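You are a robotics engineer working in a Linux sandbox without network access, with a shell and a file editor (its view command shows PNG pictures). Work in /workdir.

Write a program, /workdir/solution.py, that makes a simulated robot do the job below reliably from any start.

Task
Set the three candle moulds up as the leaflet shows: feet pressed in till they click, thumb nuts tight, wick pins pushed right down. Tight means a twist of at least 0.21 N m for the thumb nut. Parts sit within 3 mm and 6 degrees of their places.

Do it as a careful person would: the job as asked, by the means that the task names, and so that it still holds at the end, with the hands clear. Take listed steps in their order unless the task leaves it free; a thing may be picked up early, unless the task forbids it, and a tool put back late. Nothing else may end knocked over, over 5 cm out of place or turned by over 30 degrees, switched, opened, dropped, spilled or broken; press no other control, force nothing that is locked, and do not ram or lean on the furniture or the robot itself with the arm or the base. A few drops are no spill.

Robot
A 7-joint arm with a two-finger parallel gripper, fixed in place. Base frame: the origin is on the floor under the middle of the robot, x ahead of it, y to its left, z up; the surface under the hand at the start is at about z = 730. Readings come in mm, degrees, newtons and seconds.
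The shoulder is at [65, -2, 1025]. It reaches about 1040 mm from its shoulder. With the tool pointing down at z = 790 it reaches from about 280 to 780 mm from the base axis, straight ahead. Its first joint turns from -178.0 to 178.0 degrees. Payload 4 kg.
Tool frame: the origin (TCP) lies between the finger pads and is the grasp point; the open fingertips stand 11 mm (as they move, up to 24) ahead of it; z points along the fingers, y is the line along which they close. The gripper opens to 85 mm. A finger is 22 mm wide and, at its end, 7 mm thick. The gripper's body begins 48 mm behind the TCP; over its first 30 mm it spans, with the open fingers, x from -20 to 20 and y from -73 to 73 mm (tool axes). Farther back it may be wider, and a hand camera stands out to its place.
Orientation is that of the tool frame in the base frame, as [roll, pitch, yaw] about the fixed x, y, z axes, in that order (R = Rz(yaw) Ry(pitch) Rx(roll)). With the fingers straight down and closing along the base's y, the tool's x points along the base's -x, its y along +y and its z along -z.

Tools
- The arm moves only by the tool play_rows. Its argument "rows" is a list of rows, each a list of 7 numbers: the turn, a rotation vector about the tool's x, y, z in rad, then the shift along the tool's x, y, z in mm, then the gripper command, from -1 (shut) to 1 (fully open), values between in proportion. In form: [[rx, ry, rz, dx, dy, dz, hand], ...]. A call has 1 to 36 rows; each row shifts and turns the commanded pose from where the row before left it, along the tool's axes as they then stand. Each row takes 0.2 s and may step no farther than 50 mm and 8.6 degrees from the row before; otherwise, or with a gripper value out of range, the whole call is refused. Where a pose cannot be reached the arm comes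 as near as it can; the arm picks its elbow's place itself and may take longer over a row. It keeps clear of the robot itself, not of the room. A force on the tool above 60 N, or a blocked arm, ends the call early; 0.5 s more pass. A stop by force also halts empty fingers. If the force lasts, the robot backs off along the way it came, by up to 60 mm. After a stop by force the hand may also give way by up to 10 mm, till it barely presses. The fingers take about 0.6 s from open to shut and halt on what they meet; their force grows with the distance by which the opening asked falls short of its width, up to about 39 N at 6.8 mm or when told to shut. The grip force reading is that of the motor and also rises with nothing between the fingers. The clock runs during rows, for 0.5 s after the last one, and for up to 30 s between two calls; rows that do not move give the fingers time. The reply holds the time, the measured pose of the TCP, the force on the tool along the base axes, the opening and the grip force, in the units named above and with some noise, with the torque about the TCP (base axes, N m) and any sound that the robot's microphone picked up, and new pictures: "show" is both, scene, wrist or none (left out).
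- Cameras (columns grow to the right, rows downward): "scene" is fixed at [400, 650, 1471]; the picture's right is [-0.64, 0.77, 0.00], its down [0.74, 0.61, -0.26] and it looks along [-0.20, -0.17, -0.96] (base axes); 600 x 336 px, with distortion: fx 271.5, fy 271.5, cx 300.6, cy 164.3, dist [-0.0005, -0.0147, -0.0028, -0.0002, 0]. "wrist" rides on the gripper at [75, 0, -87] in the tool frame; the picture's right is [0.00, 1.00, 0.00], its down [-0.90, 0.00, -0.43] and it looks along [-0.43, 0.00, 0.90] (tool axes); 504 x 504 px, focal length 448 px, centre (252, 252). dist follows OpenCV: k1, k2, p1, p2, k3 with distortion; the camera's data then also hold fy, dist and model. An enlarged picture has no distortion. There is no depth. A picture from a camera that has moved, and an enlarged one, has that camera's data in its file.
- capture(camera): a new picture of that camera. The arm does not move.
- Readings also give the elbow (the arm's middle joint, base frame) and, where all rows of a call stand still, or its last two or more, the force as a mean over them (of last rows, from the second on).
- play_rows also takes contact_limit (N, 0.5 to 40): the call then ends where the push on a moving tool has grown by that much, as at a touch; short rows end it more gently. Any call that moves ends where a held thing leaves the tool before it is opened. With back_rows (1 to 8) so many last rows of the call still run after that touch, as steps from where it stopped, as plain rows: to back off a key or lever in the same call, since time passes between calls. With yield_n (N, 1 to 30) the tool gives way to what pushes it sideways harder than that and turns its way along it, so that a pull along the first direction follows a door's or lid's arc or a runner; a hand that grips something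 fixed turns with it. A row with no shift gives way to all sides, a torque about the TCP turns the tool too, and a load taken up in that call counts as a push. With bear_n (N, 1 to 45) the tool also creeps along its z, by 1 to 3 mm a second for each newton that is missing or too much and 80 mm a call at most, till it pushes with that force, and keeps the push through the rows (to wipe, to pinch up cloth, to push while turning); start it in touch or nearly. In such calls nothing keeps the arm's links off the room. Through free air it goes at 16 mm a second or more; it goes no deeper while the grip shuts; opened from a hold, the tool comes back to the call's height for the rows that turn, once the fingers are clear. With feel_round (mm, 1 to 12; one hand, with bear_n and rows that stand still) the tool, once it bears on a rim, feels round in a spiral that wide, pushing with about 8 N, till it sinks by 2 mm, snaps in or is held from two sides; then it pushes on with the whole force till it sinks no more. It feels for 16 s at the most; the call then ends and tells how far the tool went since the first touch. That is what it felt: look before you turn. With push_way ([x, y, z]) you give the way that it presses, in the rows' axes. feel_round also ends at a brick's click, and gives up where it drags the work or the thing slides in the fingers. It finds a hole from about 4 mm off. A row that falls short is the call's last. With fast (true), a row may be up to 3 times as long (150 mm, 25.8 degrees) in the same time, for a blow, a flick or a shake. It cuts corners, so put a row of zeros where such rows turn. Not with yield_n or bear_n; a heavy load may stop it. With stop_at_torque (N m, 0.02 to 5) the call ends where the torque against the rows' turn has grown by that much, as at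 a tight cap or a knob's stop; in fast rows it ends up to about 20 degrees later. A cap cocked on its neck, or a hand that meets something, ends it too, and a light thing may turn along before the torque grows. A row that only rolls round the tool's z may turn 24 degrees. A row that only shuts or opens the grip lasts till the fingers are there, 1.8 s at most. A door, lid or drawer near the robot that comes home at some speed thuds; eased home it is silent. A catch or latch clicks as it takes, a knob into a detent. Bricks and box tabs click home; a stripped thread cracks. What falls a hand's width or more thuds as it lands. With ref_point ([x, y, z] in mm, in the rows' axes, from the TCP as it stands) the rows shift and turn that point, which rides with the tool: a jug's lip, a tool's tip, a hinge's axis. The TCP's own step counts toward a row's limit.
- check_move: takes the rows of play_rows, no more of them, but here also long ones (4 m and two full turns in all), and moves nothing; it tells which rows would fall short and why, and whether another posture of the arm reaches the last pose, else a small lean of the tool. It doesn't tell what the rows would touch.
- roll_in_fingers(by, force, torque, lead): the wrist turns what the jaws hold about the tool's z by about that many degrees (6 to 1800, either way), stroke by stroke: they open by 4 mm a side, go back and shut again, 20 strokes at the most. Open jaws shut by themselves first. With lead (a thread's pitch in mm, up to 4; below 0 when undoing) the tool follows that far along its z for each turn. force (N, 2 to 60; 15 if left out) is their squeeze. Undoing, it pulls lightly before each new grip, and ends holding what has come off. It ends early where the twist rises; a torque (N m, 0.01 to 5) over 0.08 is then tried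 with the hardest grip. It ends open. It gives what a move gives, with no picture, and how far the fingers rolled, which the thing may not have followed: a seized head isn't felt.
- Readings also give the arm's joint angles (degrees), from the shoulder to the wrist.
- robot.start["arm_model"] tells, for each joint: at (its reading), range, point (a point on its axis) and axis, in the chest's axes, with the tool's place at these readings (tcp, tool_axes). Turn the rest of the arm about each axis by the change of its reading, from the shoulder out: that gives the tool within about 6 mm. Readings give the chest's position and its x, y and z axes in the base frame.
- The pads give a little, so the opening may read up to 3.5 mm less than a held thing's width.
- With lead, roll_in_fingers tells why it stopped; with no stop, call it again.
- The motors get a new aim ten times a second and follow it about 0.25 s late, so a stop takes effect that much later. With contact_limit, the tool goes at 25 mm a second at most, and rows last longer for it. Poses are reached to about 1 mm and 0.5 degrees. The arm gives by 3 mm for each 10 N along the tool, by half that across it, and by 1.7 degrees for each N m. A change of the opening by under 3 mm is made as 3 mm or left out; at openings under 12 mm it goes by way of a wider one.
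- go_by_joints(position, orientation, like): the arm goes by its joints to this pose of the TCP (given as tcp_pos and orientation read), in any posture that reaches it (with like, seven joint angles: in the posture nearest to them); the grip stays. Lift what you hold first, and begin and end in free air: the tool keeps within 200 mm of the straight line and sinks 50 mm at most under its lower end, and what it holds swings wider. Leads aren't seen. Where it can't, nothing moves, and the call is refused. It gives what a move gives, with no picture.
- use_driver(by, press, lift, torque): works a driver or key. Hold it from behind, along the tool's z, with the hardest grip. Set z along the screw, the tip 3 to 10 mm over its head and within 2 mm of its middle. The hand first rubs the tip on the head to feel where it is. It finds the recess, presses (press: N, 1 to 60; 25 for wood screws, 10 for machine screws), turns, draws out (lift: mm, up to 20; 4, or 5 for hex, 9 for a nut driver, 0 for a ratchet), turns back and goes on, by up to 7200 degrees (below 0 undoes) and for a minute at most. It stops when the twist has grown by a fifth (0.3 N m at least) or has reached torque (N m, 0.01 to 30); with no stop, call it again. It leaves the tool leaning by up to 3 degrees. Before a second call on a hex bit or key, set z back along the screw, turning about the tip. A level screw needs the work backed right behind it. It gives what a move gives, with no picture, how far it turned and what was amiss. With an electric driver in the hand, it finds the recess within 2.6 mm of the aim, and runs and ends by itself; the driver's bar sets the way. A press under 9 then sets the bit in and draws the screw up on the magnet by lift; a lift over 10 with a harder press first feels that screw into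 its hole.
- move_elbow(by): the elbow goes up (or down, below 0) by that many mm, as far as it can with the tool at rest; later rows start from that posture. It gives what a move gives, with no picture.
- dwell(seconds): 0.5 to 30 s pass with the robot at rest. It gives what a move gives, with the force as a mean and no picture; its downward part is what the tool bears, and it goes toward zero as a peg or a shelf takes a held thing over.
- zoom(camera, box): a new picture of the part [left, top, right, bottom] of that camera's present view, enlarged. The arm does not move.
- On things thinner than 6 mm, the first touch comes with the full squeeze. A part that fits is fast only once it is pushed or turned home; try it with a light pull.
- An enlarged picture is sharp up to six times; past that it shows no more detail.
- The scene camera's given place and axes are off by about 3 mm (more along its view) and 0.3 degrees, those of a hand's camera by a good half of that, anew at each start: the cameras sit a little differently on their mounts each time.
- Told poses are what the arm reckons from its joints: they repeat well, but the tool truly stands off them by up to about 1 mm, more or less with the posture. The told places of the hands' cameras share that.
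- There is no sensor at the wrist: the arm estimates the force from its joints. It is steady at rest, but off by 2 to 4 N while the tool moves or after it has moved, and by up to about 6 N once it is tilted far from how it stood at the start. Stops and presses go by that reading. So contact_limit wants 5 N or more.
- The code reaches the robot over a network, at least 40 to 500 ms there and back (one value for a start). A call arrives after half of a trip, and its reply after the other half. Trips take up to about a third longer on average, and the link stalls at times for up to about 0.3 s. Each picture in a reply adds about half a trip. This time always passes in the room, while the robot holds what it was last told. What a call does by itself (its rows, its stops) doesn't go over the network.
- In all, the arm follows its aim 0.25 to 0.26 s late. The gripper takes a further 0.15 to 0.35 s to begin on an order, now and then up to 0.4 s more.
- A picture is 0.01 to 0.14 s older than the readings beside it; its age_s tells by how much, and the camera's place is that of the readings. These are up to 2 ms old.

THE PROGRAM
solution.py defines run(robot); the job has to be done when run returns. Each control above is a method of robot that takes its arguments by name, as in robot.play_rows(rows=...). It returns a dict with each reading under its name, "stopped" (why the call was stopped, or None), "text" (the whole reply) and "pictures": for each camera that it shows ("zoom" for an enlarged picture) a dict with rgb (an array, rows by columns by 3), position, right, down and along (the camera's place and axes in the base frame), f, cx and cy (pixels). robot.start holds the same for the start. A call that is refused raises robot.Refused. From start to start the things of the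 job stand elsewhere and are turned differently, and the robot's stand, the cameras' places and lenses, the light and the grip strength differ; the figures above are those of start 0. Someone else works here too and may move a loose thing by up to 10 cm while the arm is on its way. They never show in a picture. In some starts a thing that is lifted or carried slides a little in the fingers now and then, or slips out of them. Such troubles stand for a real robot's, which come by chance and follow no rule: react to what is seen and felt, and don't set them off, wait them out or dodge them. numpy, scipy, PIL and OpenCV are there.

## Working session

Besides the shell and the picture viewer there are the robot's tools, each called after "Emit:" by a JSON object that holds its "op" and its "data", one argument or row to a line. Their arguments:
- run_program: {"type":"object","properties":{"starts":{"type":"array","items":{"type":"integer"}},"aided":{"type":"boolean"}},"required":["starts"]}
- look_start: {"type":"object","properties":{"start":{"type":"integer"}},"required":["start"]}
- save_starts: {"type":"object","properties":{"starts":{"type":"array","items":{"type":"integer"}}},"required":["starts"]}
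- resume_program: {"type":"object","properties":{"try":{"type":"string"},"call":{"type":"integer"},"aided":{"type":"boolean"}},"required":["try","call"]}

Start 0 reads:
clock: 0.0
tcp_pos: [245.2, 389.1, 1032.6]
orientation: [-180.0, 0.0, 180.0]
wrist_force: [0.0, 0.0, 0.0]
moment: [0.0, 0.0, 0.0]
gripper_width: 85.1
grip_force: 0.0
joint angles: [64.7, 17.7, 0.4, 87.8, -0.1, 74.6, 115.7]
elbow: [119.9, 112.9, 1425.9]
chest position: [0.0, 0.1, 1024.6]
chest axes: [[1.0, -0.0002, 0.0], [0.0002, 1.0, 0.0], [0.0, 0.0, 1.0]]
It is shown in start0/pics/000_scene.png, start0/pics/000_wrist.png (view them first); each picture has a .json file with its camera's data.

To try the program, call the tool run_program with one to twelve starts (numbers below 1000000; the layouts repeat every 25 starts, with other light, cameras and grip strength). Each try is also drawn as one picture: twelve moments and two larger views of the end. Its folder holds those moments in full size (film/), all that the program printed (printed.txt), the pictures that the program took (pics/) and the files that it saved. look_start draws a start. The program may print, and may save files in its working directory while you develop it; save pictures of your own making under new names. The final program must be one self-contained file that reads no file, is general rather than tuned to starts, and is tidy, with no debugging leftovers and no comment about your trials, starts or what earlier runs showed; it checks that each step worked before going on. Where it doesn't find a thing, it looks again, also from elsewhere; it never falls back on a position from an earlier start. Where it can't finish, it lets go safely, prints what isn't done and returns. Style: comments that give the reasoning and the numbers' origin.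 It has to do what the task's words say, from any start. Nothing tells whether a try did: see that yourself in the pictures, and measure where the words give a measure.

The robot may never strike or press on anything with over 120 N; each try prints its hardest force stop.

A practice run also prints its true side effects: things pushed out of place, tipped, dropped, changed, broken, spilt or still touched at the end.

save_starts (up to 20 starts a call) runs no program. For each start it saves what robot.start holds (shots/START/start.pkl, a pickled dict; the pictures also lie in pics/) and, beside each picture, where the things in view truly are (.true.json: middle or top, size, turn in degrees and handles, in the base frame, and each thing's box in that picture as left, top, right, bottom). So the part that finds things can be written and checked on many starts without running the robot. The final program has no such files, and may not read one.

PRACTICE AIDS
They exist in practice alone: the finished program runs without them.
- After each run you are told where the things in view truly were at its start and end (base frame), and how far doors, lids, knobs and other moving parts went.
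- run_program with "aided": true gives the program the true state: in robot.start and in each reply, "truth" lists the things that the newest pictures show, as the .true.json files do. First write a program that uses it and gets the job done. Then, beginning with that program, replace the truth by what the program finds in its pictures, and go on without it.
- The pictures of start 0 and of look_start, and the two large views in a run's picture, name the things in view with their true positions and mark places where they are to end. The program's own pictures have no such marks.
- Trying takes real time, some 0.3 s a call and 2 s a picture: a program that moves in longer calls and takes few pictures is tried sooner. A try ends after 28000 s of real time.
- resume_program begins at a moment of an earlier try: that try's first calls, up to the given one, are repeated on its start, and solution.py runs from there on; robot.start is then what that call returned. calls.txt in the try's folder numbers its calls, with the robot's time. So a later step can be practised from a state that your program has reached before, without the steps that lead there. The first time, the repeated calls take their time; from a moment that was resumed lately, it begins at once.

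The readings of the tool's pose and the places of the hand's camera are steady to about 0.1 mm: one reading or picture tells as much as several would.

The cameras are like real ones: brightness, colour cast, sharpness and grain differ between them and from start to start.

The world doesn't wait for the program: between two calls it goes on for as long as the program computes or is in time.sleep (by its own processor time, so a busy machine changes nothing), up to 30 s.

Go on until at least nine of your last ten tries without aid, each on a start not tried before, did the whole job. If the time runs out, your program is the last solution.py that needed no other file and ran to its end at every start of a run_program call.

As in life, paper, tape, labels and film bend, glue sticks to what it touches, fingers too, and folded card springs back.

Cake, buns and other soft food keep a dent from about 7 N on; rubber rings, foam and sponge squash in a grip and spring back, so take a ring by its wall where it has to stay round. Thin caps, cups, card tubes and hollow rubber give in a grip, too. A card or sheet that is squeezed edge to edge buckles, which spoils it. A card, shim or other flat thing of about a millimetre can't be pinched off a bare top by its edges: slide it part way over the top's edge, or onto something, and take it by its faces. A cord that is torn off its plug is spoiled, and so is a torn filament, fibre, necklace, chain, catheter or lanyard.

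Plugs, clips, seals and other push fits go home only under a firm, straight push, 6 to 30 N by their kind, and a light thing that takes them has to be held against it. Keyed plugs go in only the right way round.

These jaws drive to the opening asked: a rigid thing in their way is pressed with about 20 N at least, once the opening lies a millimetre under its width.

```bash
cd /workdir; ls -laR . | head -50; cat start0/pics/*.json; nproc; free -g; python3 -V
```

```text
.:
total 16
drwxr-xr-x  4 agent agent 4096 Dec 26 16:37 .
drwxr-xr-x 22 root  root  4096 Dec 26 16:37 ..
drwxr-xr-x  2 agent agent 4096 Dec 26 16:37 pics
drwxr-xr-x  3 agent agent 4096 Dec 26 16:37 start0

./pics:
total 8
drwxr-xr-x 2 agent agent 4096 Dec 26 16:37 .
drwxr-xr-x 4 agent agent 4096 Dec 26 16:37 ..

./start0:
total 12
drwxr-xr-x 3 agent agent 4096 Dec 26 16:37 .
drwxr-xr-x 4 agent agent 4096 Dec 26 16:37 ..
drwxr-xr-x 2 agent agent 4096 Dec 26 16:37 pics

./start0/pics:
total 752
drwxr-xr-x 2 agent agent   4096 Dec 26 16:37 .
drwxr-xr-x 3 agent agent   4096 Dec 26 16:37 ..
-rw-r--r-- 1 agent agent    277 Jan  1  1970 000_scene.json
-rw-r--r-- 1 agent agent 340323 Jan  1  1970 000_scene.png
-rw-r--r-- 1 agent agent    189 Jan  1  1970 000_wrist.json
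-rw-r--r-- 1 agent agent 409213 Jan  1  1970 000_wrist.png
{"position": [400.0, 650.0, 1471.0], "right": [-0.6375, 0.7705, 0.0], "down": [0.7431, 0.6148, -0.2642], "along": [-0.2036, -0.1684, -0.9645], "f": 271.5, "cx": 300.6, "cy": 164.3, "fy": 271.5, "dist": [-0.0005, -0.0147, -0.0028, -0.0002, 0], "model": "radial", "age_s": 0.085}{"position": [169.8, 388.4, 1119.2], "right": [0.0016, 1.0, 0.0001], "down": [0.9028, -0.0014, 0.43], "along": [0.43, -0.0007, -0.9028], "f": 448.4, "cx": 252.0, "cy": 252.0, "age_s": 0.09}2
               total        used        free      shared  buff/cache   available
Mem:               3           0           3           0           0           3
Swap:              0           0           0
Python 3.13.15
```

View /workdir/start0/pics/000_scene.png

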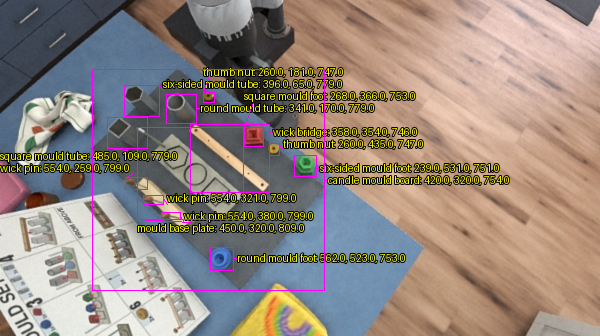

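View /workdir/start0/pics/000_wrist.png

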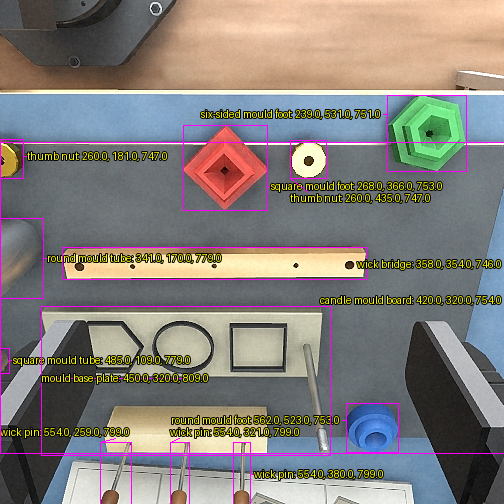

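Emit:
{"op": "save_starts", "data": {
  "starts": [0,1,2,3,4,5,6,7,8,9,10,11,12,13,14,15,16,17,18,19]
}}

```text
shots/0: start.pkl, pics/000_scene.true.json, pics/000_wrist.true.json
shots/1: start.pkl, pics/000_scene.true.json, pics/000_wrist.true.json
shots/2: start.pkl, pics/000_scene.true.json, pics/000_wrist.true.json
shots/3: start.pkl, pics/000_scene.true.json, pics/000_wrist.true.json
shots/4: start.pkl, pics/000_scene.true.json, pics/000_wrist.true.json
shots/5: start.pkl, pics/000_scene.true.json, pics/000_wrist.true.json
shots/6: start.pkl, pics/000_scene.true.json, pics/000_wrist.true.json
shots/7: start.pkl, pics/000_scene.true.json, pics/000_wrist.true.json
shots/8: start.pkl, pics/000_scene.true.json, pics/000_wrist.true.json
shots/9: start.pkl, pics/000_scene.true.json, pics/000_wrist.true.json
shots/10: start.pkl, pics/000_scene.true.json, pics/000_wrist.true.json
shots/11: start.pkl, pics/000_scene.true.json, pics/000_wrist.true.json
shots/12: start.pkl, pics/000_scene.true.json, pics/000_wrist.true.json
shots/13: start.pkl, pics/000_scene.true.json, pics/000_wrist.true.json
shots/14: start.pkl, pics/000_scene.true.json, pics/000_wrist.true.json
shots/15: start.pkl, pics/000_scene.true.json, pics/000_wrist.true.json
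shots/16: start.pkl, pics/000_scene.true.json, pics/000_wrist.true.json
shots/17: start.pkl, pics/000_scene.true.json, pics/000_wrist.true.json
shots/18: start.pkl, pics/000_scene.true.json, pics/000_wrist.true.json
shots/19: start.pkl, pics/000_scene.true.json, pics/000_wrist.true.json
```

Emit:
{"op": "look_start", "data": {
  "start": 1
}}

```text
clock: 0.0
tcp_pos: [340.4, 308.8, 1033.0]
orientation: [-180.0, 0.0, 180.0]
wrist_force: [0.0, 0.0, 0.0]
moment: [0.0, 0.0, 0.0]
gripper_width: 85.2
grip_force: 0.0
joint angles: [45.5, 16.0, -2.8, 90.1, 0.8, 73.9, 131.6]
elbow: [145.0, 79.1, 1428.9]
chest position: [0.0, 0.1, 1024.8]
chest axes: [[1.0, -0.0002, 0.0], [0.0002, 1.0, 0.0], [0.0, 0.0, 1.0]]
pictures: runs/002_start1/pics/000_scene.png, runs/002_start1/pics/000_wrist.png
```

```bash
cd /workdir; ls -R shots/0 runs; cat shots/0/pics/000_scene.true.json; echo; cat shots/0/pics/000_wrist.true.json; python3 -c "
import pickle
s=pickle.load(open('shots/0/start.pkl','rb'))
for k,v in s.items():
    if k!='pictures': print(k,repr(v))
for k,v in s['pictures'].items():
    print(k,{a:(b if a!='rgb' else b.shape) for a,b in v.items()})
"
```

```text
runs:
002_start1

runs/002_start1:
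pics

runs/002_start1/pics:
000_scene.json
000_scene.png
000_wrist.json
000_wrist.png

shots/0:
pics
start.pkl

shots/0/pics:
000_scene.json
000_scene.png
000_scene.true.json
000_wrist.json
000_wrist.png
000_wrist.true.json
{"time_s": 0.0, "things": [{"name": "square mould tube", "centre": [485.0, 109.0, 779.0], "size": [43.0, 43.0, 80.0], "yaw": -176.0, "tilt": 0, "foot_top_z": [739.0, 819.0], "box": [107, 117, 147, 148]}, {"name": "wick pin", "centre": [554.0, 380.0, 799.0], "size": [15.0, 15.0, 121.0], "yaw": -90.0, "tilt": 1, "foot_top_z": [739.0, 860.0], "box": [161, 212, 180, 219]}, {"name": "round mould tube", "centre": [341.0, 170.0, 779.0], "size": [46.0, 46.0, 80.0], "yaw": -133.0, "tilt": 0, "foot_top_z": [739.0, 819.0], "box": [166, 94, 196, 123]}, {"name": "wick pin", "centre": [554.0, 321.0, 799.0], "size": [15.0, 15.0, 121.0], "yaw": -90.0, "tilt": 1, "foot_top_z": [739.0, 860.0], "box": [143, 195, 163, 204]}, {"name": "six-sided mould tube", "centre": [396.0, 65.0, 779.0], "size": [54.0, 47.0, 80.0], "yaw": 32.0, "tilt": 0, "foot_top_z": [739.0, 819.0], "box": [124, 85, 159, 116]}, {"name": "wick pin", "centre": [554.0, 259.0, 799.0], "size": [15.0, 15.0, 121.0], "yaw": -90.0, "tilt": 1, "foot_top_z": [739.0, 860.0], "box": [125, 177, 147, 189]}, {"name": "wick bridge", "centre": [358.0, 354.0, 746.0], "size": [275.0, 24.0, 14.0], "yaw": -89.0, "tilt": 0, "foot_top_z": [739.0, 753.0], "box": [190, 124, 269, 192]}, {"name": "square mould foot", "centre": [268.0, 366.0, 753.0], "size": [49.0, 49.0, 28.0], "yaw": 44.0, "tilt": 0, "foot_top_z": [739.0, 767.0], "box": [244, 127, 263, 146]}, {"name": "round mould foot", "centre": [562.0, 523.0, 753.0], "size": [52.0, 52.0, 28.0], "yaw": 95.0, "tilt": 0, "foot_top_z": [739.0, 767.0], "box": [210, 247, 233, 270]},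 {"name": "six-sided mould foot", "centre": [239.0, 531.0, 751.0], "size": [61.0, 53.0, 28.0], "yaw": -163.0, "tilt": 14, "foot_top_z": [728.0, 773.0], "box": [294, 155, 316, 176]}, {"name": "thumb nut", "centre": [260.0, 435.0, 747.0], "size": [29.0, 29.0, 16.0], "yaw": -118.0, "tilt": 0, "foot_top_z": [739.0, 755.0], "box": [269, 143, 279, 155]}, {"name": "thumb nut", "centre": [260.0, 181.0, 747.0], "size": [29.0, 29.0, 16.0], "yaw": 99.0, "tilt": 0, "foot_top_z": [739.0, 755.0], "box": [203, 92, 214, 102]}, {"name": "candle mould board", "centre": [420.0, 320.0, 754.0], "size": [580.0, 340.0, 49.0], "yaw": -90.0, "tilt": 0, "foot_top_z": [730.0, 779.0], "box": [92, 69, 324, 290]}, {"name": "mould base plate", "centre": [450.0, 320.0, 809.0], "size": [275.0, 80.0, 140.0], "yaw": -90.0, "tilt": 0, "foot_top_z": [739.0, 879.0], "box": [137, 127, 243, 219]}]}
{"time_s": 0.0, "things": [{"name": "square mould tube", "centre": [485.0, 109.0, 779.0], "size": [43.0, 43.0, 80.0], "yaw": -176.0, "tilt": 0, "foot_top_z": [739.0, 819.0], "box": [0, 348, 9, 373]}, {"name": "wick pin", "centre": [554.0, 380.0, 799.0], "size": [15.0, 15.0, 121.0], "yaw": -90.0, "tilt": 1, "foot_top_z": [739.0, 860.0], "box": [233, 442, 250, 504]}, {"name": "round mould tube", "centre": [341.0, 170.0, 779.0], "size": [46.0, 46.0, 80.0], "yaw": -133.0, "tilt": 0, "foot_top_z": [739.0, 819.0], "box": [0, 218, 43, 298]}, {"name": "wick pin", "centre": [554.0, 321.0, 799.0], "size": [15.0, 15.0, 121.0], "yaw": -90.0, "tilt": 1, "foot_top_z": [739.0, 860.0], "box": [170, 442, 189, 504]}, {"name": "six-sided mould tube", "centre": [396.0, 65.0, 779.0], "size": [54.0, 47.0, 80.0], "yaw": 32.0, "tilt": 0, "foot_top_z": [739.0, 819.0]}, {"name": "wick pin", "centre": [554.0, 259.0, 799.0], "size": [15.0, 15.0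, 121.0], "yaw": -90.0, "tilt": 1, "foot_top_z": [739.0, 860.0], "box": [100, 442, 131, 504]}, {"name": "wick bridge", "centre": [358.0, 354.0, 746.0], "size": [275.0, 24.0, 14.0], "yaw": -89.0, "tilt": 0, "foot_top_z": [739.0, 753.0], "box": [62, 247, 366, 279]}, {"name": "square mould foot", "centre": [268.0, 366.0, 753.0], "size": [49.0, 49.0, 28.0], "yaw": 44.0, "tilt": 0, "foot_top_z": [739.0, 767.0], "box": [183, 125, 267, 210]}, {"name": "round mould foot", "centre": [562.0, 523.0, 753.0], "size": [52.0, 52.0, 28.0], "yaw": 95.0, "tilt": 0, "foot_top_z": [739.0, 767.0], "box": [346, 403, 398, 452]}, {"name": "six-sided mould foot", "centre": [239.0, 531.0, 751.0], "size": [61.0, 53.0, 28.0], "yaw": -163.0, "tilt": 14, "foot_top_z": [728.0, 773.0], "box": [387, 95, 466, 171]}, {"name": "thumb nut", "centre": [260.0, 435.0, 747.0], "size": [29.0, 29.0, 16.0], "yaw": -118.0, "tilt": 0, "foot_top_z": [739.0, 755.0], "box": [290, 140, 326, 178]}, {"name": "thumb nut", "centre": [260.0, 181.0, 747.0], "size": [29.0, 29.0, 16.0], "yaw": 99.0, "tilt": 0, "foot_top_z": [739.0, 755.0], "box": [0, 139, 23, 178]}, {"name": "candle mould board", "centre": [420.0, 320.0, 754.0], "size": [580.0, 340.0, 49.0], "yaw": -90.0, "tilt": 0, "foot_top_z": [730.0, 779.0], "box": [0, 142, 504, 453]}, {"name": "mould base plate", "centre": [450.0, 320.0, 809.0], "size": [275.0, 80.0, 140.0], "yaw": -90.0, "tilt": 0, "foot_top_z": [739.0, 879.0], "box": [41, 306, 330, 455]}]}stopped None
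text 'clock: 0.0\ntcp_pos: [245.2, 389.1, 1032.6]\norientation: [-180.0, 0.0, 180.0]\nwrist_force: [0.0, 0.0, 0.0]\nmoment: [0.0, 0.0, 0.0]\ngripper_width: 85.1\ngrip_force: 0.0\njoint angles: [64.7, 17.7, 0.4, 87.8, -0.1, 74.6, 115.7]\nelbow: [119.9, 112.9, 1425.9]\nchest position: [0.0, 0.1, 1024.6]\nchest axes: [[1.0, -0.0002, 0.0], [0.0002, 1.0, 0.0], [0.0, 0.0, 1.0]]'
clock 0.0
tcp_pos [245.2, 389.1, 1032.6]
orientation [-180.0, 0.0, 180.0]
wrist_force [0.0, 0.0, 0.0]
moment [0.0, 0.0, 0.0]
gripper_width 85.1
grip_force 0.0
joint angles [64.7, 17.7, 0.4, 87.8, -0.1, 74.6, 115.7]
elbow [119.9, 112.9, 1425.9]
chest position [0.0, 0.1, 1024.6]
chest axes [[1.0, -0.0002, 0.0], [0.0002, 1.0, 0.0], [0.0, 0.0, 1.0]]
arm_model {'at': [64.66, 17.67, 0.42, 87.77, -0.12, 74.56, 115.75], 'range': [[-175.0, 175.0], [-126.0, 126.0], [-175.0, 175.0], [2.0, 145.0], [-175.0, 175.0], [-117.0, 117.0], [-175.0, 175.0]], 'point': [[60.0, 0.0, -128.4], [64.9, -2.3, 0.0], [97.9, 52.7, 200.5], [119.5, 113.2, 400.9], [201.2, 296.9, 345.4], [245.4, 388.9, 317.2], [245.3, 388.9, 149.7]], 'axis': [[0.0, 0.0, 1.0], [-0.9038, 0.428, 0.0], [-0.1299, -0.2743, -0.9528], [-0.9008, 0.4343, -0.0022], [-0.4191, -0.868, 0.2663], [-0.9005, 0.4348, -0.0002], [-0.0001, 0.0001, 1.0]], 'slides': [False, False, False, False, False, False, False], 'tcp': [245.3, 388.9, 7.7], 'tool_axes': [[-1.0, 0.0004, -0.0001], [0.0004, 1.0, -0.0001], [0.0001, -0.0001, -1.0]]}
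scene {'position': array([ 400.,  650., 1471.]), 'right': array([-0.6375,  0.7705,  0.    ]), 'down': array([ 0.7431,  0.6148, -0.2642]), 'along': array([-0.2036, -0.1684, -0.9645]), 'f': 271.5, 'cx': 300.6, 'cy': 164.3, 'fy': 271.5, 'dist': array([-0.0005, -0.0147, -0.0028, -0.0002,  0.    ]), 'model': 'radial', 'age_s': 0.085, 'rgb': (336, 600, 3)}
wrist {'position': array([ 169.8,  388.4, 1119.2]), 'right': array([1.6e-03, 1.0e+00, 1.0e-04]), 'down': array([ 0.9028, -0.0014,  0.43  ]), 'along': array([ 4.300e-01, -7.000e-04, -9.028e-01]), 'f': 448.4, 'cx': 252.0, 'cy': 252.0, 'age_s': 0.09, 'rgb': (504, 504, 3)}
```

View /workdir/runs/002_start1/pics/000_scene.png

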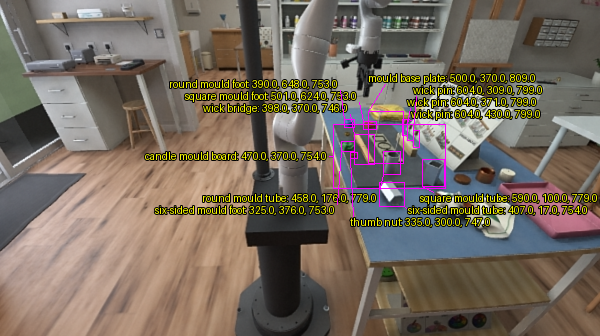

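Emit:
{"op": "save_starts", "data": {
  "starts": [20,21,22,23,24,25,26,27,28,29,30,31,32,33,34,35,36,37,38,39]
}}

```text
shots/20: start.pkl, pics/000_scene.true.json, pics/000_wrist.true.json
shots/21: start.pkl, pics/000_scene.true.json, pics/000_wrist.true.json
shots/22: start.pkl, pics/000_scene.true.json, pics/000_wrist.true.json
shots/23: start.pkl, pics/000_scene.true.json, pics/000_wrist.true.json
shots/24: start.pkl, pics/000_scene.true.json, pics/000_wrist.true.json
shots/25: start.pkl, pics/000_scene.true.json, pics/000_wrist.true.json
shots/26: start.pkl, pics/000_scene.true.json, pics/000_wrist.true.json
shots/27: start.pkl, pics/000_scene.true.json, pics/000_wrist.true.json
shots/28: start.pkl, pics/000_scene.true.json, pics/000_wrist.true.json
shots/29: start.pkl, pics/000_scene.true.json, pics/000_wrist.true.json
shots/30: start.pkl, pics/000_scene.true.json, pics/000_wrist.true.json
shots/31: start.pkl, pics/000_scene.true.json, pics/000_wrist.true.json
shots/32: start.pkl, pics/000_scene.true.json, pics/000_wrist.true.json
shots/33: start.pkl, pics/000_scene.true.json, pics/000_wrist.true.json
shots/34: start.pkl, pics/000_scene.true.json, pics/000_wrist.true.json
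shots/35: start.pkl, pics/000_scene.true.json, pics/000_wrist.true.json
shots/36: start.pkl, pics/000_scene.true.json, pics/000_wrist.true.json
shots/37: start.pkl, pics/000_scene.true.json, pics/000_wrist.true.json
shots/38: start.pkl, pics/000_scene.true.json, pics/000_wrist.true.json
shots/39: start.pkl, pics/000_scene.true.json, pics/000_wrist.true.json
```

```bash
cd /workdir; cat > survey.py <<'E'
import json,pickle,sys,numpy as np
for s in range(int(sys.argv[1]),int(sys.argv[2])):
    T={}
    for c in('scene','wrist'):
        for t in json.load(open(f'shots/{s}/pics/000_{c}.true.json'))['things']:
            T[(t['name'],tuple(t['centre']))]=t
    st=pickle.load(open(f'shots/{s}/start.pkl','rb'))
    sc=st['pictures']['scene']
    print('==',s,st['tcp_pos'],st['orientation'],'cam',sc['position'],sc['along'],sc['f'],sc['rgb'].shape, 'wf',st['pictures']['wrist']['f'], st['chest position'])
    for k in sorted(T):
        t=T[k];print('   ',t['name'].ljust(22),t['centre'],t['size'],t['yaw'],t['tilt'],t['foot_top_z'])
E
python3 survey.py 0 13
```

```text
== 0 [245.2, 389.1, 1032.6] [-180.0, 0.0, 180.0] cam [ 400.  650. 1471.] [-0.2036 -0.1684 -0.9645] 271.5 (336, 600, 3) wf 448.4 [0.0, 0.1, 1024.6]
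    candle mould board     [420.0, 320.0, 754.0] [580.0, 340.0, 49.0] -90.0 0 [730.0, 779.0]
    mould base plate       [450.0, 320.0, 809.0] [275.0, 80.0, 140.0] -90.0 0 [739.0, 879.0]
    round mould foot       [562.0, 523.0, 753.0] [52.0, 52.0, 28.0] 95.0 0 [739.0, 767.0]
    round mould tube       [341.0, 170.0, 779.0] [46.0, 46.0, 80.0] -133.0 0 [739.0, 819.0]
    six-sided mould foot   [239.0, 531.0, 751.0] [61.0, 53.0, 28.0] -163.0 14 [728.0, 773.0]
    six-sided mould tube   [396.0, 65.0, 779.0] [54.0, 47.0, 80.0] 32.0 0 [739.0, 819.0]
    square mould foot      [268.0, 366.0, 753.0] [49.0, 49.0, 28.0] 44.0 0 [739.0, 767.0]
    square mould tube      [485.0, 109.0, 779.0] [43.0, 43.0, 80.0] -176.0 0 [739.0, 819.0]
    thumb nut              [260.0, 181.0, 747.0] [29.0, 29.0, 16.0] 99.0 0 [739.0, 755.0]
    thumb nut              [260.0, 435.0, 747.0] [29.0, 29.0, 16.0] -118.0 0 [739.0, 755.0]
    wick bridge            [358.0, 354.0, 746.0] [275.0, 24.0, 14.0] -89.0 0 [739.0, 753.0]
    wick pin               [554.0, 259.0, 799.0] [15.0, 15.0, 121.0] -90.0 1 [739.0, 860.0]
    wick pin               [554.0, 321.0, 799.0] [15.0, 15.0, 121.0] -90.0 1 [739.0, 860.0]
    wick pin               [554.0, 380.0, 799.0] [15.0, 15.0, 121.0] -90.0 1 [739.0, 860.0]
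== 1 [340.4, 308.8, 1033.0] [-180.0, 0.0, 180.0] cam [  50. -650. 1311.] [ 0.0419  0.8468 -0.5303] 249.1 (336, 600, 3) wf 448.4 [0.0, 0.1, 1024.8]
    candle mould board     [470.0, 370.0, 754.0] [580.0, 340.0, 49.0] -90.0 0 [730.0, 779.0]
    mould base plate       [500.0, 370.0, 809.0] [275.0, 80.0, 140.0] -90.0 0 [739.0, 879.0]
    round mould foot       [390.0, 648.0, 753.0] [52.0, 52.0, 28.0] -101.0 0 [739.0, 767.0]
    round mould tube       [458.0, 176.0, 779.0] [46.0, 46.0, 80.0] 16.0 0 [739.0, 819.0]
    six-sided mould foot   [325.0, 376.0, 753.0] [61.0, 53.0, 28.0] 168.0 0 [739.0, 767.0]
    six-sided mould tube   [407.0, 17.0, 754.0] [54.0, 47.0, 80.0] 6.0 90 [718.0, 789.0]
    square mould foot      [501.0, 624.0, 753.0] [49.0, 49.0, 28.0] -161.0 0 [739.0, 767.0]
    square mould tube      [590.0, 100.0, 779.0] [43.0, 43.0, 80.0] -48.0 0 [739.0, 819.0]
    thumb nut              [335.0, 300.0, 747.0] [29.0, 29.0, 16.0] -90.0 0 [739.0, 755.0]
    thumb nut              [354.0, 516.0, 747.0] [29.0, 29.0, 16.0] 25.0 0 [739.0, 755.0]
    wick bridge            [398.0, 370.0, 746.0] [275.0, 24.0, 14.0] -90.0 0 [739.0, 753.0]
    wick pin               [604.0, 309.0, 799.0] [15.0, 15.0, 121.0] -90.0 1 [739.0, 860.0]
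    wick pin               [604.0, 371.0, 799.0] [15.0, 15.0, 121.0] -90.0 1 [739.0, 860.0]
    wick pin               [604.0, 430.0, 799.0] [15.0, 15.0, 121.0] -90.0 1 [739.0, 860.0]
== 2 [115.1, 416.4, 1102.3] [180.0, 0.0, 179.9] cam [ 400.  500. 1471.] [-0.1656 -0.2114 -0.9633] 258.6 (336, 600, 3) wf 448.4 [0.1, 0.1, 1024.8]
    round mould foot       [443.0, 652.0, 753.0] [52.0, 52.0, 28.0] -156.0 0 [739.0, 767.0]
    round mould tube       [419.0, 169.0, 779.0] [46.0, 46.0, 80.0] 166.0 0 [739.0, 819.0]
    six-sided mould foot   [360.0, 643.0, 753.0] [61.0, 53.0, 28.0] -107.0 0 [739.0, 767.0]
    six-sided mould tube   [257.0, 309.0, 779.0] [54.0, 47.0, 80.0] -74.0 0 [739.0, 819.0]
    square mould foot      [442.0, 557.0, 753.0] [49.0, 49.0, 28.0] -54.0 0 [739.0, 767.0]
    square mould tube      [340.0, 17.0, 751.0] [43.0, 43.0, 80.0] -162.0 90 [730.0, 773.0]
    thumb nut              [242.0, 466.0, 742.0] [29.0, 29.0, 16.0] -110.0 45 [722.0, 761.0]
    thumb nut              [259.0, 216.0, 747.0] [29.0, 29.0, 16.0] -90.0 0 [739.0, 755.0]
    wick bridge            [348.0, 370.0, 746.0] [275.0, 24.0, 14.0] -90.0 0 [739.0, 753.0]
    wick pin               [554.0, 309.0, 799.0] [15.0, 15.0, 121.0] -90.0 1 [739.0, 860.0]
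    wick pin               [554.0, 371.0, 799.0] [15.0, 15.0, 121.0] -90.0 1 [739.0, 860.0]
    wick pin               [554.0, 430.0, 799.0] [15.0, 15.0, 121.0] -90.0 1 [739.0, 860.0]
== 3 [488.3, 32.2, 1003.5] [-180.0, -0.1, 179.9] cam [  50.  500. 1471.] [ 0.5562 -0.0185 -0.8309] 252.3 (336, 600, 3) wf 448.4 [-0.0, -0.0, 1024.8]
    candle mould board     [470.0, 320.0, 754.0] [580.0, 340.0, 49.0] -90.0 0 [730.0, 779.0]
    candle tin lid         [730.0, 60.0, 737.0] [59.0, 59.0, 14.0] -90.0 0 [730.0, 744.0]Traceback (most recent call last):
  File "/workdir/survey.py", line 11, in <module>
    t=T[k];print('   ',t['name'].ljust(22),t['centre'],t['size'],t['yaw'],t['tilt'],t['foot_top_z'])
                                                       ~^^^^^^^^
KeyError: 'size'
```

```bash
cd /workdir; sed -i "s/t\['size'\],t\['yaw'\],t\['tilt'\],t\['foot_top_z'\]/{a:b for a,b in t.items() if a not in('name','centre','box')}/; s/tuple(t\['centre'\])/tuple(t.get('centre',[0]))/; s/,t\['centre'\],{/,t.get('centre'),{/" survey.py; cat > survey.py <<'E'
import json,pickle,sys,numpy as np
for s in range(int(sys.argv[1]),int(sys.argv[2])):
    T={}
    for c in('scene','wrist'):
        for t in json.load(open(f'shots/{s}/pics/000_{c}.true.json'))['things']:
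            T[(t['name'],tuple(t.get('centre',[0])))]=t
    st=pickle.load(open(f'shots/{s}/start.pkl','rb'))
    sc=st['pictures']['scene']
    print('==',s,st['tcp_pos'],'cam',sc['position'],sc['along'],sc['f'])
    out=[]
    for k in sorted(T):
        t=T[k]
        if 'size' not in t: out.append(str(t)); continue
        n=t['name'].replace('mould ','').replace('six-sided','hex').replace('square','sq').replace('thumb ','').replace('wick ','')
        out.append(f"{n} {[int(v) for v in t['centre']]} y{int(t['yaw'])}"+(f" TILT{t['tilt']}" if t['tilt']>1 else ''))
    print('    '+'; '.join(out))
E
python3 survey.py 0 27
```

```text
== 0 [245.2, 389.1, 1032.6] cam [ 400.  650. 1471.] [-0.2036 -0.1684 -0.9645] 271.5
    candle board [420, 320, 754] y-90; base plate [450, 320, 809] y-90; round foot [562, 523, 753] y95; round tube [341, 170, 779] y-133; hex foot [239, 531, 751] y-163 TILT14; hex tube [396, 65, 779] y32; sq foot [268, 366, 753] y44; sq tube [485, 109, 779] y-176; nut [260, 181, 747] y99; nut [260, 435, 747] y-118; bridge [358, 354, 746] y-89; pin [554, 259, 799] y-90; pin [554, 321, 799] y-90; pin [554, 380, 799] y-90
== 1 [340.4, 308.8, 1033.0] cam [  50. -650. 1311.] [ 0.0419  0.8468 -0.5303] 249.1
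    candle board [470, 370, 754] y-90; base plate [500, 370, 809] y-90; round foot [390, 648, 753] y-101; round tube [458, 176, 779] y16; hex foot [325, 376, 753] y168; hex tube [407, 17, 754] y6 TILT90; sq foot [501, 624, 753] y-161; sq tube [590, 100, 779] y-48; nut [335, 300, 747] y-90; nut [354, 516, 747] y25; bridge [398, 370, 746] y-90; pin [604, 309, 799] y-90; pin [604, 371, 799] y-90; pin [604, 430, 799] y-90
== 2 [115.1, 416.4, 1102.3] cam [ 400.  500. 1471.] [-0.1656 -0.2114 -0.9633] 258.6
    round foot [443, 652, 753] y-156; round tube [419, 169, 779] y166; hex foot [360, 643, 753] y-107; hex tube [257, 309, 779] y-74; sq foot [442, 557, 753] y-54; sq tube [340, 17, 751] y-162 TILT90; nut [242, 466, 742] y-110 TILT45; nut [259, 216, 747] y-90; bridge [348, 370, 746] y-90; pin [554, 309, 799] y-90; pin [554, 371, 799] y-90; pin [554, 430, 799] y-90
== 3 [488.3, 32.2, 1003.5] cam [  50.  500. 1471.] [ 0.5562 -0.0185 -0.8309] 252.3
    candle board [470, 320, 754] y-90; candle tin lid [730, 60, 737] y-90; {'name': 'leaf cloth', 'centre': [634.0, -112.0, 751.0], 'corners': [[789.0, -49.0, 740.0], [570.0, -29.0, 746.0], [574.0, -157.0, 756.0], [734.0, -202.0, 731.0]], 'top_z': 792.0, 'own_corners': [[535.0, -100.0, 740.0], [623.0, -79.0, 731.0], [789.0, -49.0, 740.0], [634.0, -222.0, 732.0]], 'lies_open': 0.28, 'box': [0, 201, 185, 435]}; base plate [500, 320, 809] y-90; round foot [309, 454, 753] y140; round tube [313, 158, 779] y29; hex foot [550, 575, 753] y-165; hex tube [533, 113, 779] y108; sq foot [304, 622, 751] y35 TILT12; sq tube [363, 38, 779] y63; nut [309, 227, 747] y-132; nut [335, 390, 747] y-90; bridge [398, 320, 746] y-90; pin [604, 259, 799] y-90; pin [604, 321, 799] y-90; pin [604, 380, 799] y-90
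== 4 [493.9, -20.6, 1061.3] cam [  50.  500. 1471.] [ 0.6494 -0.0331 -0.7597] 280.3
    candle tin lid [680, 160, 737] y-90; {'name': 'leaf cloth', 'centre': [584.0, -12.0, 751.0], 'corners': [[739.0, 51.0, 740.0], [520.0, 71.0, 746.0], [524.0, -58.0, 756.0], [684.0, -102.0, 731.0]], 'top_z': 792.0, 'own_corners': [[485.0, 0.0, 740.0], [573.0, 21.0, 731.0], [739.0, 51.0, 740.0], [584.0, -122.0, 732.0]], 'lies_open': 0.28, 'box': [141, 120, 354, 360]}; round foot [565, 688, 753] y7; round tube [318, 160, 779] y14; hex foot [342, 640, 753] y149; hex tube [263, 280, 779] y-61; sq foot [474, 622, 753] y53; sq tube [602, 177, 777] y-138 TILT17; nut [253, 350, 747] y130; nut [253, 517, 747] y70; bridge [348, 420, 746] y-90; pin [554, 359, 799] y-90; pin [554, 421, 799] y-90; pin [554, 480, 799] y-90
== 5 [512.4, 5.0, 1017.4] cam [  50.  500. 1471.] [ 0.106  -0.4953 -0.8622] 244.5
    candle tin lid [680, 60, 737] y-90; gift candle tin [770, 60, 752] y-90; {'name': 'leaf cloth', 'centre': [584.0, -112.0, 751.0], 'corners': [[739.0, -49.0, 740.0], [520.0, -29.0, 746.0], [524.0, -158.0, 756.0], [684.0, -202.0, 731.0]], 'top_z': 792.0, 'own_corners': [[485.0, -100.0, 740.0], [573.0, -79.0, 731.0], [739.0, -49.0, 740.0], [584.0, -222.0, 732.0]], 'lies_open': 0.28, 'box': [0, 108, 209, 375]}; base plate [450, 320, 809] y-90; round foot [483, 521, 753] y-159; round tube [267, 118, 779] y-173; hex foot [324, 518, 753] y-147; hex tube [294, 354, 779] y-79; sq foot [433, 622, 750] y-77 TILT14; sq tube [655, 120, 751] y109 TILT90; nut [295, 432, 747] y-76; nut [299, 277, 747] y9; bridge [348, 320, 746] y-90; pin [554, 259, 799] y-90; pin [554, 321, 799] y-90; pin [554, 380, 799] y-90
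== 6 [234.6, 391.4, 1066.7] cam [ 400.  500. 1311.] [ 0.0122 -0.0427 -0.999 ] 230.9
    candle board [420, 420, 754] y-90; base plate [450, 420, 809] y-90; round foot [566, 655, 753] y28; round tube [275, 257, 779] y-83; hex foot [293, 723, 750] y-104 TILT13; hex tube [387, 191, 779] y176; sq foot [427, 606, 753] y84; sq tube [458, 220, 779] y-82; nut [240, 356, 740] y119 TILT14; nut [302, 564, 747] y151; bridge [348, 420, 746] y-90; pin [554, 359, 799] y-90; pin [554, 421, 799] y-90; pin [554, 480, 799] y-90
== 7 [292.3, 407.1, 997.2] cam [ 400. -650. 1311.] [ 0.5578  0.5648 -0.6081] 237.7
    candle board [470, 370, 754] y-90; base plate [500, 370, 809] y-90; round foot [471, 671, 751] y-156 TILT16; round tube [538, 143, 779] y94; hex foot [383, 601, 753] y-149; hex tube [474, 97, 779] y87; sq foot [594, 612, 753] y46; sq tube [615, 161, 779] y-41; nut [313, 280, 747] y-73; nut [335, 440, 747] y-90; bridge [398, 370, 746] y-90; pin [604, 309, 799] y-90; pin [604, 371, 799] y-90; pin [604, 430, 799] y-90
== 8 [237.1, 394.0, 1050.6] cam [ 400.  500. 1311.] [-0.2687 -0.1952 -0.9432] 230.9
    candle board [470, 370, 754] y-90; base plate [500, 370, 809] y-90; round foot [580, 595, 753] y-90; round tube [392, 170, 779] y-46; hex foot [294, 646, 752] y-72 TILT17; hex tube [360, 91, 779] y-86; sq foot [505, 631, 753] y-68; sq tube [622, 143, 779] y145; nut [291, 502, 740] y-149 TILT14; nut [305, 258, 747] y20; bridge [398, 370, 746] y-90; pin [604, 309, 799] y-90; pin [604, 371, 799] y-90; pin [604, 430, 799] y-90
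== 9 [413.2, 200.9, 1040.1] cam [  50.  500. 1471.] [ 0.0027 -0.3272 -0.945 ] 240.7
    candle board [420, 370, 754] y-90; candle leaflet [733, 375, 863] y-91; candle tin lid [680, 110, 737] y-90; base plate [450, 370, 809] y-90; round foot [447, 642, 753] y-8; round tube [305, 35, 753] y0 TILT90; hex foot [274, 419, 753] y99; hex tube [437, 182, 779] y18; sq foot [442, 559, 753] y-114; sq tube [568, 227, 779] y-36; nut [253, 523, 747] y4; nut [279, 324, 747] y11; bridge [348, 370, 746] y-90; pin [554, 309, 799] y-90; pin [554, 371, 799] y-90; pin [554, 430, 799] y-90
== 10 [456.6, 264.6, 1063.1] cam [ 400. -500. 1311.] [-0.1105  0.8421 -0.5279] 278.2
    candle board [520, 370, 754] y-90; base plate [550, 370, 809] y-90; round foot [617, 577, 753] y-139; round tube [403, 183, 779] y-102; hex foot [376, 569, 753] y57; hex tube [538, 123, 779] y139; sq foot [504, 630, 753] y-33; sq tube [660, 156, 779] y160; nut [353, 238, 747] y-84; nut [381, 411, 747] y139; bridge [448, 370, 746] y-90; pin [654, 309, 799] y-90; pin [654, 371, 799] y-90; pin [654, 430, 799] y-90
== 11 [460.3, -3.7, 1060.3] cam [  50.  500. 1471.] [ 0.3878 -0.3986 -0.8311] 259.4
    candle tin lid [680, 110, 737] y-90; {'name': 'leaf cloth', 'centre': [584.0, -62.0, 751.0], 'corners': [[739.0, 1.0, 740.0], [520.0, 21.0, 746.0], [524.0, -107.0, 756.0], [684.0, -152.0, 731.0]], 'top_z': 792.0, 'own_corners': [[485.0, -50.0, 740.0], [573.0, -29.0, 731.0], [739.0, 1.0, 740.0], [584.0, -172.0, 732.0]], 'lies_open': 0.28, 'box': [78, 159, 277, 385]}; round foot [554, 606, 753] y-91; round tube [276, 209, 779] y-161; hex foot [253, 626, 753] y134; hex tube [267, 112, 779] y-145; sq foot [437, 634, 753] y31; sq tube [531, 86, 779] y-61; nut [242, 305, 742] y4 TILT46; nut [259, 462, 747] y2; bridge [354, 201, 746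] y85; pin [554, 309, 799] y-90; pin [554, 371, 799] y-90; pin [554, 430, 799] y-90
== 12 [193.7, 417.4, 1016.6] cam [ 220.  650. 1311.] [ 0.3476 -0.2681 -0.8985] 267.9
    candle board [420, 420, 754] y-90; base plate [450, 420, 809] y-90; round foot [560, 650, 753] y-15; round tube [289, 434, 779] y-176; hex foot [273, 641, 753] y-62; hex tube [326, 231, 779] y129; sq foot [451, 667, 753] y-13; sq tube [533, 154, 779] y37; nut [252, 332, 747] y75; nut [296, 520, 747] y151; bridge [352, 438, 746] y85; pin [554, 359, 799] y-90; pin [554, 421, 799] y-90; pin [554, 480, 799] y-90
== 13 [151.6, 433.9, 1022.2] cam [ 220.  500. 1311.] [ 0.0624  0.1076 -0.9922] 244.0
    candle board [470, 420, 754] y-90; base plate [500, 420, 809] y-90; round foot [497, 700, 753] y-137; round tube [378, 134, 779] y45; hex foot [411, 722, 750] y-105 TILT14; hex tube [510, 228, 779] y-70; sq foot [337, 551, 753] y3; sq tube [367, 218, 779] y148; nut [305, 319, 747] y25; nut [335, 490, 747] y-90; bridge [398, 420, 746] y-90; pin [604, 359, 799] y-90; pin [604, 421, 799] y-90; pin [604, 480, 799] y-90
== 14 [201.6, 413.5, 1039.0] cam [ 400.  650. 1311.] [-0.3841 -0.3991 -0.8326] 230.9
    candle board [420, 370, 754] y-90; base plate [450, 370, 809] y-90; round foot [499, 629, 753] y76; round tube [494, 113, 779] y-116; hex foot [331, 563, 753] y127; hex tube [351, 62, 776] y81 TILT15; sq foot [420, 595, 753] y-90; sq tube [585, 133, 779] y-151; nut [241, 307, 741] y-116 TILT43; nut [266, 477, 747] y18; bridge [348, 370, 746] y-90; pin [554, 309, 799] y-90; pin [554, 371, 799] y-90; pin [554, 430, 799] y-90
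== 15 [251.1, 361.0, 995.3] cam [ 400.  650. 1471.] [-0.1006 -0.3104 -0.9453] 286.2
    candle board [520, 320, 754] y-90; base plate [550, 320, 809] y-90; round foot [630, 545, 753] y-90; round tube [446, 83, 779] y-30; hex foot [441, 599, 753] y121; hex tube [557, 99, 779] y-75; sq foot [491, 512, 753] y147; sq tube [372, 194, 779] y81; nut [355, 269, 747] y-146; nut [384, 463, 747] y-64; bridge [448, 320, 746] y-90; pin [654, 259, 799] y-90; pin [654, 321, 799] y-90; pin [654, 380, 799] y-90
== 16 [320.4, 329.6, 1056.8] cam [ 220. -650. 1311.] [ 0.2274  0.8358 -0.4998] 268.8
    candle board [520, 220, 754] y-90; base plate [550, 220, 809] y-90; round foot [665, 457, 753] y64; round tube [444, -61, 779] y44; hex foot [374, 485, 753] y32; hex tube [481, 25, 779] y-17; sq foot [503, 448, 753] y-110; sq tube [703, -34, 777] y-42 TILT16; nut [342, 135, 742] y-43 TILT50; nut [389, 360, 747] y94; bridge [448, 220, 746] y-90; pin [654, 159, 799] y-90; pin [654, 221, 799] y-90; pin [654, 280, 799] y-90
== 17 [476.0, -261.4, 1008.4] cam [ 220.  650. 1471.] [ 0.5575 -0.42   -0.7161] 289.9
    candle board [570, 70, 754] y-90; candle tin lid [830, -190, 737] y-90; {'name': 'leaf cloth', 'centre': [734.0, -362.0, 751.0], 'corners': [[889.0, -299.0, 740.0], [670.0, -279.0, 746.0], [674.0, -407.0, 756.0], [834.0, -452.0, 731.0]], 'top_z': 792.0, 'own_corners': [[635.0, -350.0, 740.0], [723.0, -329.0, 731.0], [889.0, -299.0, 740.0], [734.0, -472.0, 732.0]], 'lies_open': 0.28, 'box': [68, 311, 234, 501]}; base plate [600, 70, 809] y-90; round foot [415, 262, 753] y35; round tube [472, -129, 779] y-57; hex foot [457, 346, 753] y82; hex tube [778, -184, 763] y101 TILT76; sq foot [551, 251, 753] y171; sq tube [696, -108, 779] y-81; nut [421, -2, 747] y28; nut [422, 144, 747] y-74; bridge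 [498, 70, 746] y-90; pin [704, 9, 799] y-90; pin [704, 71, 799] y-90; pin [704, 130, 799] y-90
== 18 [418.4, 189.9, 1086.7] cam [ 220.  500. 1471.] [ 0.547   0.0123 -0.837 ] 280.5
    candle board [470, 420, 754] y-90; {'name': 'leaf cloth', 'centre': [634.0, -12.0, 751.0], 'corners': [[789.0, 51.0, 740.0], [570.0, 71.0, 746.0], [574.0, -58.0, 756.0], [734.0, -102.0, 731.0]], 'top_z': 792.0, 'own_corners': [[535.0, 0.0, 740.0], [623.0, 21.0, 731.0], [789.0, 51.0, 740.0], [634.0, -122.0, 732.0]], 'lies_open': 0.28, 'box': [0, 239, 146, 425]}; base plate [500, 420, 809] y-90; round foot [329, 546, 753] y89; round tube [391, 297, 779] y-172; hex foot [400, 436, 753] y-83; hex tube [330, 111, 775] y-147 TILT14; sq foot [345, 722, 751] y-33 TILT12; sq tube [608, 229, 779] y3; nut [335, 350, 747] y-90; nut [394, 508, 747] y140; bridge [290, 346, 742] y-90 TILT27; pin [604, 359, 799] y-90; pin [604, 421, 799] y-90; pin [604, 480, 799] y-90
== 19 [335.3, 314.1, 1040.4] cam [ 400.  650. 1311.] [ 0.1719 -0.5051 -0.8458] 238.3
    candle board [420, 370, 754] y-90; candle leaflet [706, 435, 863] y-91; base plate [450, 370, 809] y-90; round foot [399, 565, 753] y-170; round tube [276, 227, 779] y80; hex foot [338, 651, 753] y-2; hex tube [346, 176, 779] y92; sq foot [448, 638, 753] y162; sq tube [587, 103, 779] y106; nut [285, 574, 747] y52; nut [306, 325, 747] y168; bridge [348, 370, 746] y-90; pin [554, 309, 799] y-90; pin [554, 371, 799] y-90; pin [554, 430, 799] y-90
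== 20 [106.5, 447.1, 1023.1] cam [ 400. -650. 1471.] [ 0.66    0.5645 -0.4957] 230.9
    candle board [330, 470, 754] y0; folded yellow t-shirt [-105, 681, 761] y1; folded yellow t-shirt [-97, 680, 740] y-1; base plate [330, 500, 809] y0; round foot [198, 326, 753] y-99; round tube [687, 340, 754] y89 TILT90; hex foot [106, 587, 753] y-180; hex tube [652, 664, 754] y131 TILT90; sq foot [122, 510, 753] y156; sq tube [534, 328, 779] y-69; nut [286, 331, 747] y-64; nut [476, 309, 747] y-93; bridge [330, 398, 746] y0; pin [270, 604, 799] y0; pin [329, 604, 799] y0; pin [391, 604, 799] y0
== 21 [321.9, 353.4, 1032.0] cam [ 400.  500. 1311.] [ 0.1186 -0.1739 -0.9776] 242.4
    candle board [470, 370, 754] y-90; base plate [500, 370, 809] y-90; round foot [622, 577, 753] y-8; round tube [341, 358, 779] y-109; hex foot [318, 545, 753] y-134; hex tube [405, 24, 753] y177 TILT90; sq foot [492, 669, 751] y-57 TILT14; sq tube [485, 154, 779] y172; nut [319, 288, 747] y-96; nut [332, 422, 747] y33; bridge [398, 370, 746] y-90; pin [604, 309, 799] y-90; pin [604, 371, 799] y-90; pin [604, 430, 799] y-90
== 22 [453.0, 79.4, 1083.4] cam [ 400. -500. 1471.] [-0.1905  0.4909 -0.8501] 254.2
    candle board [570, 70, 754] y-90; base plate [600, 70, 809] y-90; round foot [591, 368, 751] y-88 TILT18; round tube [612, -117, 779] y-81; hex foot [392, 334, 751] y-42 TILT16; hex tube [394, -231, 774] y-164 TILT14; sq foot [410, 67, 753] y-138; sq tube [634, -187, 779] y-144; nut [390, 220, 741] y177 TILT41; nut [437, -35, 747] y-45; bridge [507, 24, 746] y-80; pin [704, 9, 799] y-90; pin [704, 71, 799] y-90; pin [704, 130, 799] y-90
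== 23 [413.4, 202.0, 1011.5] cam [  50.  650. 1471.] [ 0.3575 -0.4976 -0.7903] 255.9
    candle board [420, 420, 754] y-90; candle tin lid [680, 160, 737] y-90; {'name': 'leaf cloth', 'centre': [584.0, -12.0, 751.0], 'corners': [[739.0, 51.0, 740.0], [520.0, 71.0, 746.0], [524.0, -58.0, 756.0], [684.0, -102.0, 731.0]], 'top_z': 792.0, 'own_corners': [[485.0, 0.0, 740.0], [573.0, 21.0, 731.0], [739.0, 51.0, 740.0], [584.0, -122.0, 732.0]], 'lies_open': 0.28, 'box': [0, 223, 118, 444]}; base plate [450, 420, 809] y-90; round foot [300, 706, 753] y-14; round tube [276, 223, 779] y74; hex foot [313, 610, 753] y66; hex tube [367, 203, 779] y-142; sq foot [546, 666, 753] y25; sq tube [447, 229, 779] y108; nut [239, 550, 741] y-151 TILT40; nut [259, 348, 747] y-3; bridge [348, 420, 746] y-90; pin [554, 359, 799] y-90; pin [554, 421, 799] y-90; pin [554, 480, 799] y-90
== 24 [159.5, 431.4, 1025.5] cam [ 220.  650. 1471.] [ 0.2529 -0.0271 -0.9671] 284.6
    candle board [470, 320, 754] y-90; round foot [630, 561, 753] y173; round tube [345, 137, 779] y54; hex foot [347, 598, 753] y-97; hex tube [490, -17, 754] y-157 TILT90; sq foot [476, 506, 753] y52; sq tube [544, 105, 779] y126; nut [335, 250, 747] y-90; nut [347, 498, 747] y-15; bridge [398, 320, 746] y-90; pin [604, 259, 799] y-90; pin [604, 321, 799] y-90; pin [604, 380, 799] y-90
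== 25 [333.0, 316.8, 1048.6] cam [  50.  650. 1471.] [-0.1802 -0.4787 -0.8593] 236.6
    candle board [420, 320, 754] y-90; base plate [450, 320, 809] y-90; round foot [562, 523, 753] y95; round tube [341, 170, 779] y-133; hex foot [239, 531, 751] y-163 TILT14; hex tube [396, 65, 779] y32; sq foot [268, 366, 753] y44; sq tube [485, 109, 779] y-176; nut [260, 181, 747] y99; nut [260, 435, 747] y-118; bridge [358, 354, 746] y-89; pin [554, 259, 799] y-90; pin [554, 321, 799] y-90; pin [554, 380, 799] y-90
== 26 [331.0, 359.2, 1060.9] cam [  50. -500. 1471.] [-0.2341  0.6915 -0.6834] 270.6
    candle board [470, 370, 754] y-90; base plate [500, 370, 809] y-90; round foot [390, 648, 753] y-101; round tube [458, 176, 779] y16; hex foot [325, 376, 753] y168; hex tube [407, 17, 754] y6 TILT90; sq foot [501, 624, 753] y-161; sq tube [590, 100, 779] y-48; nut [335, 300, 747] y-90; nut [354, 516, 747] y25; bridge [398, 370, 746] y-90; pin [604, 309, 799] y-90; pin [604, 371, 799] y-90; pin [604, 430, 799] y-90
```

```bash
cd /workdir; mkdir -p tmp; python3 -c "
from PIL import Image
for a in (0,12):
    W=Image.new('RGB',(1800,336*4))
    for i in range(12):
        W.paste(Image.open(f'shots/{a+i}/pics/000_scene.png'),((i%3)*600,(i//3)*336))
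    W.save(f'tmp/scenes{a}.png')
    W=Image.new('RGB',(504*4,504*3))
    for i in range(12):
        W.paste(Image.open(f'shots/{a+i}/pics/000_wrist.png'),((i%4)*504,(i//4)*504))
    W.save(f'tmp/wrists{a}.png')
"
```

```text
(no output)
```

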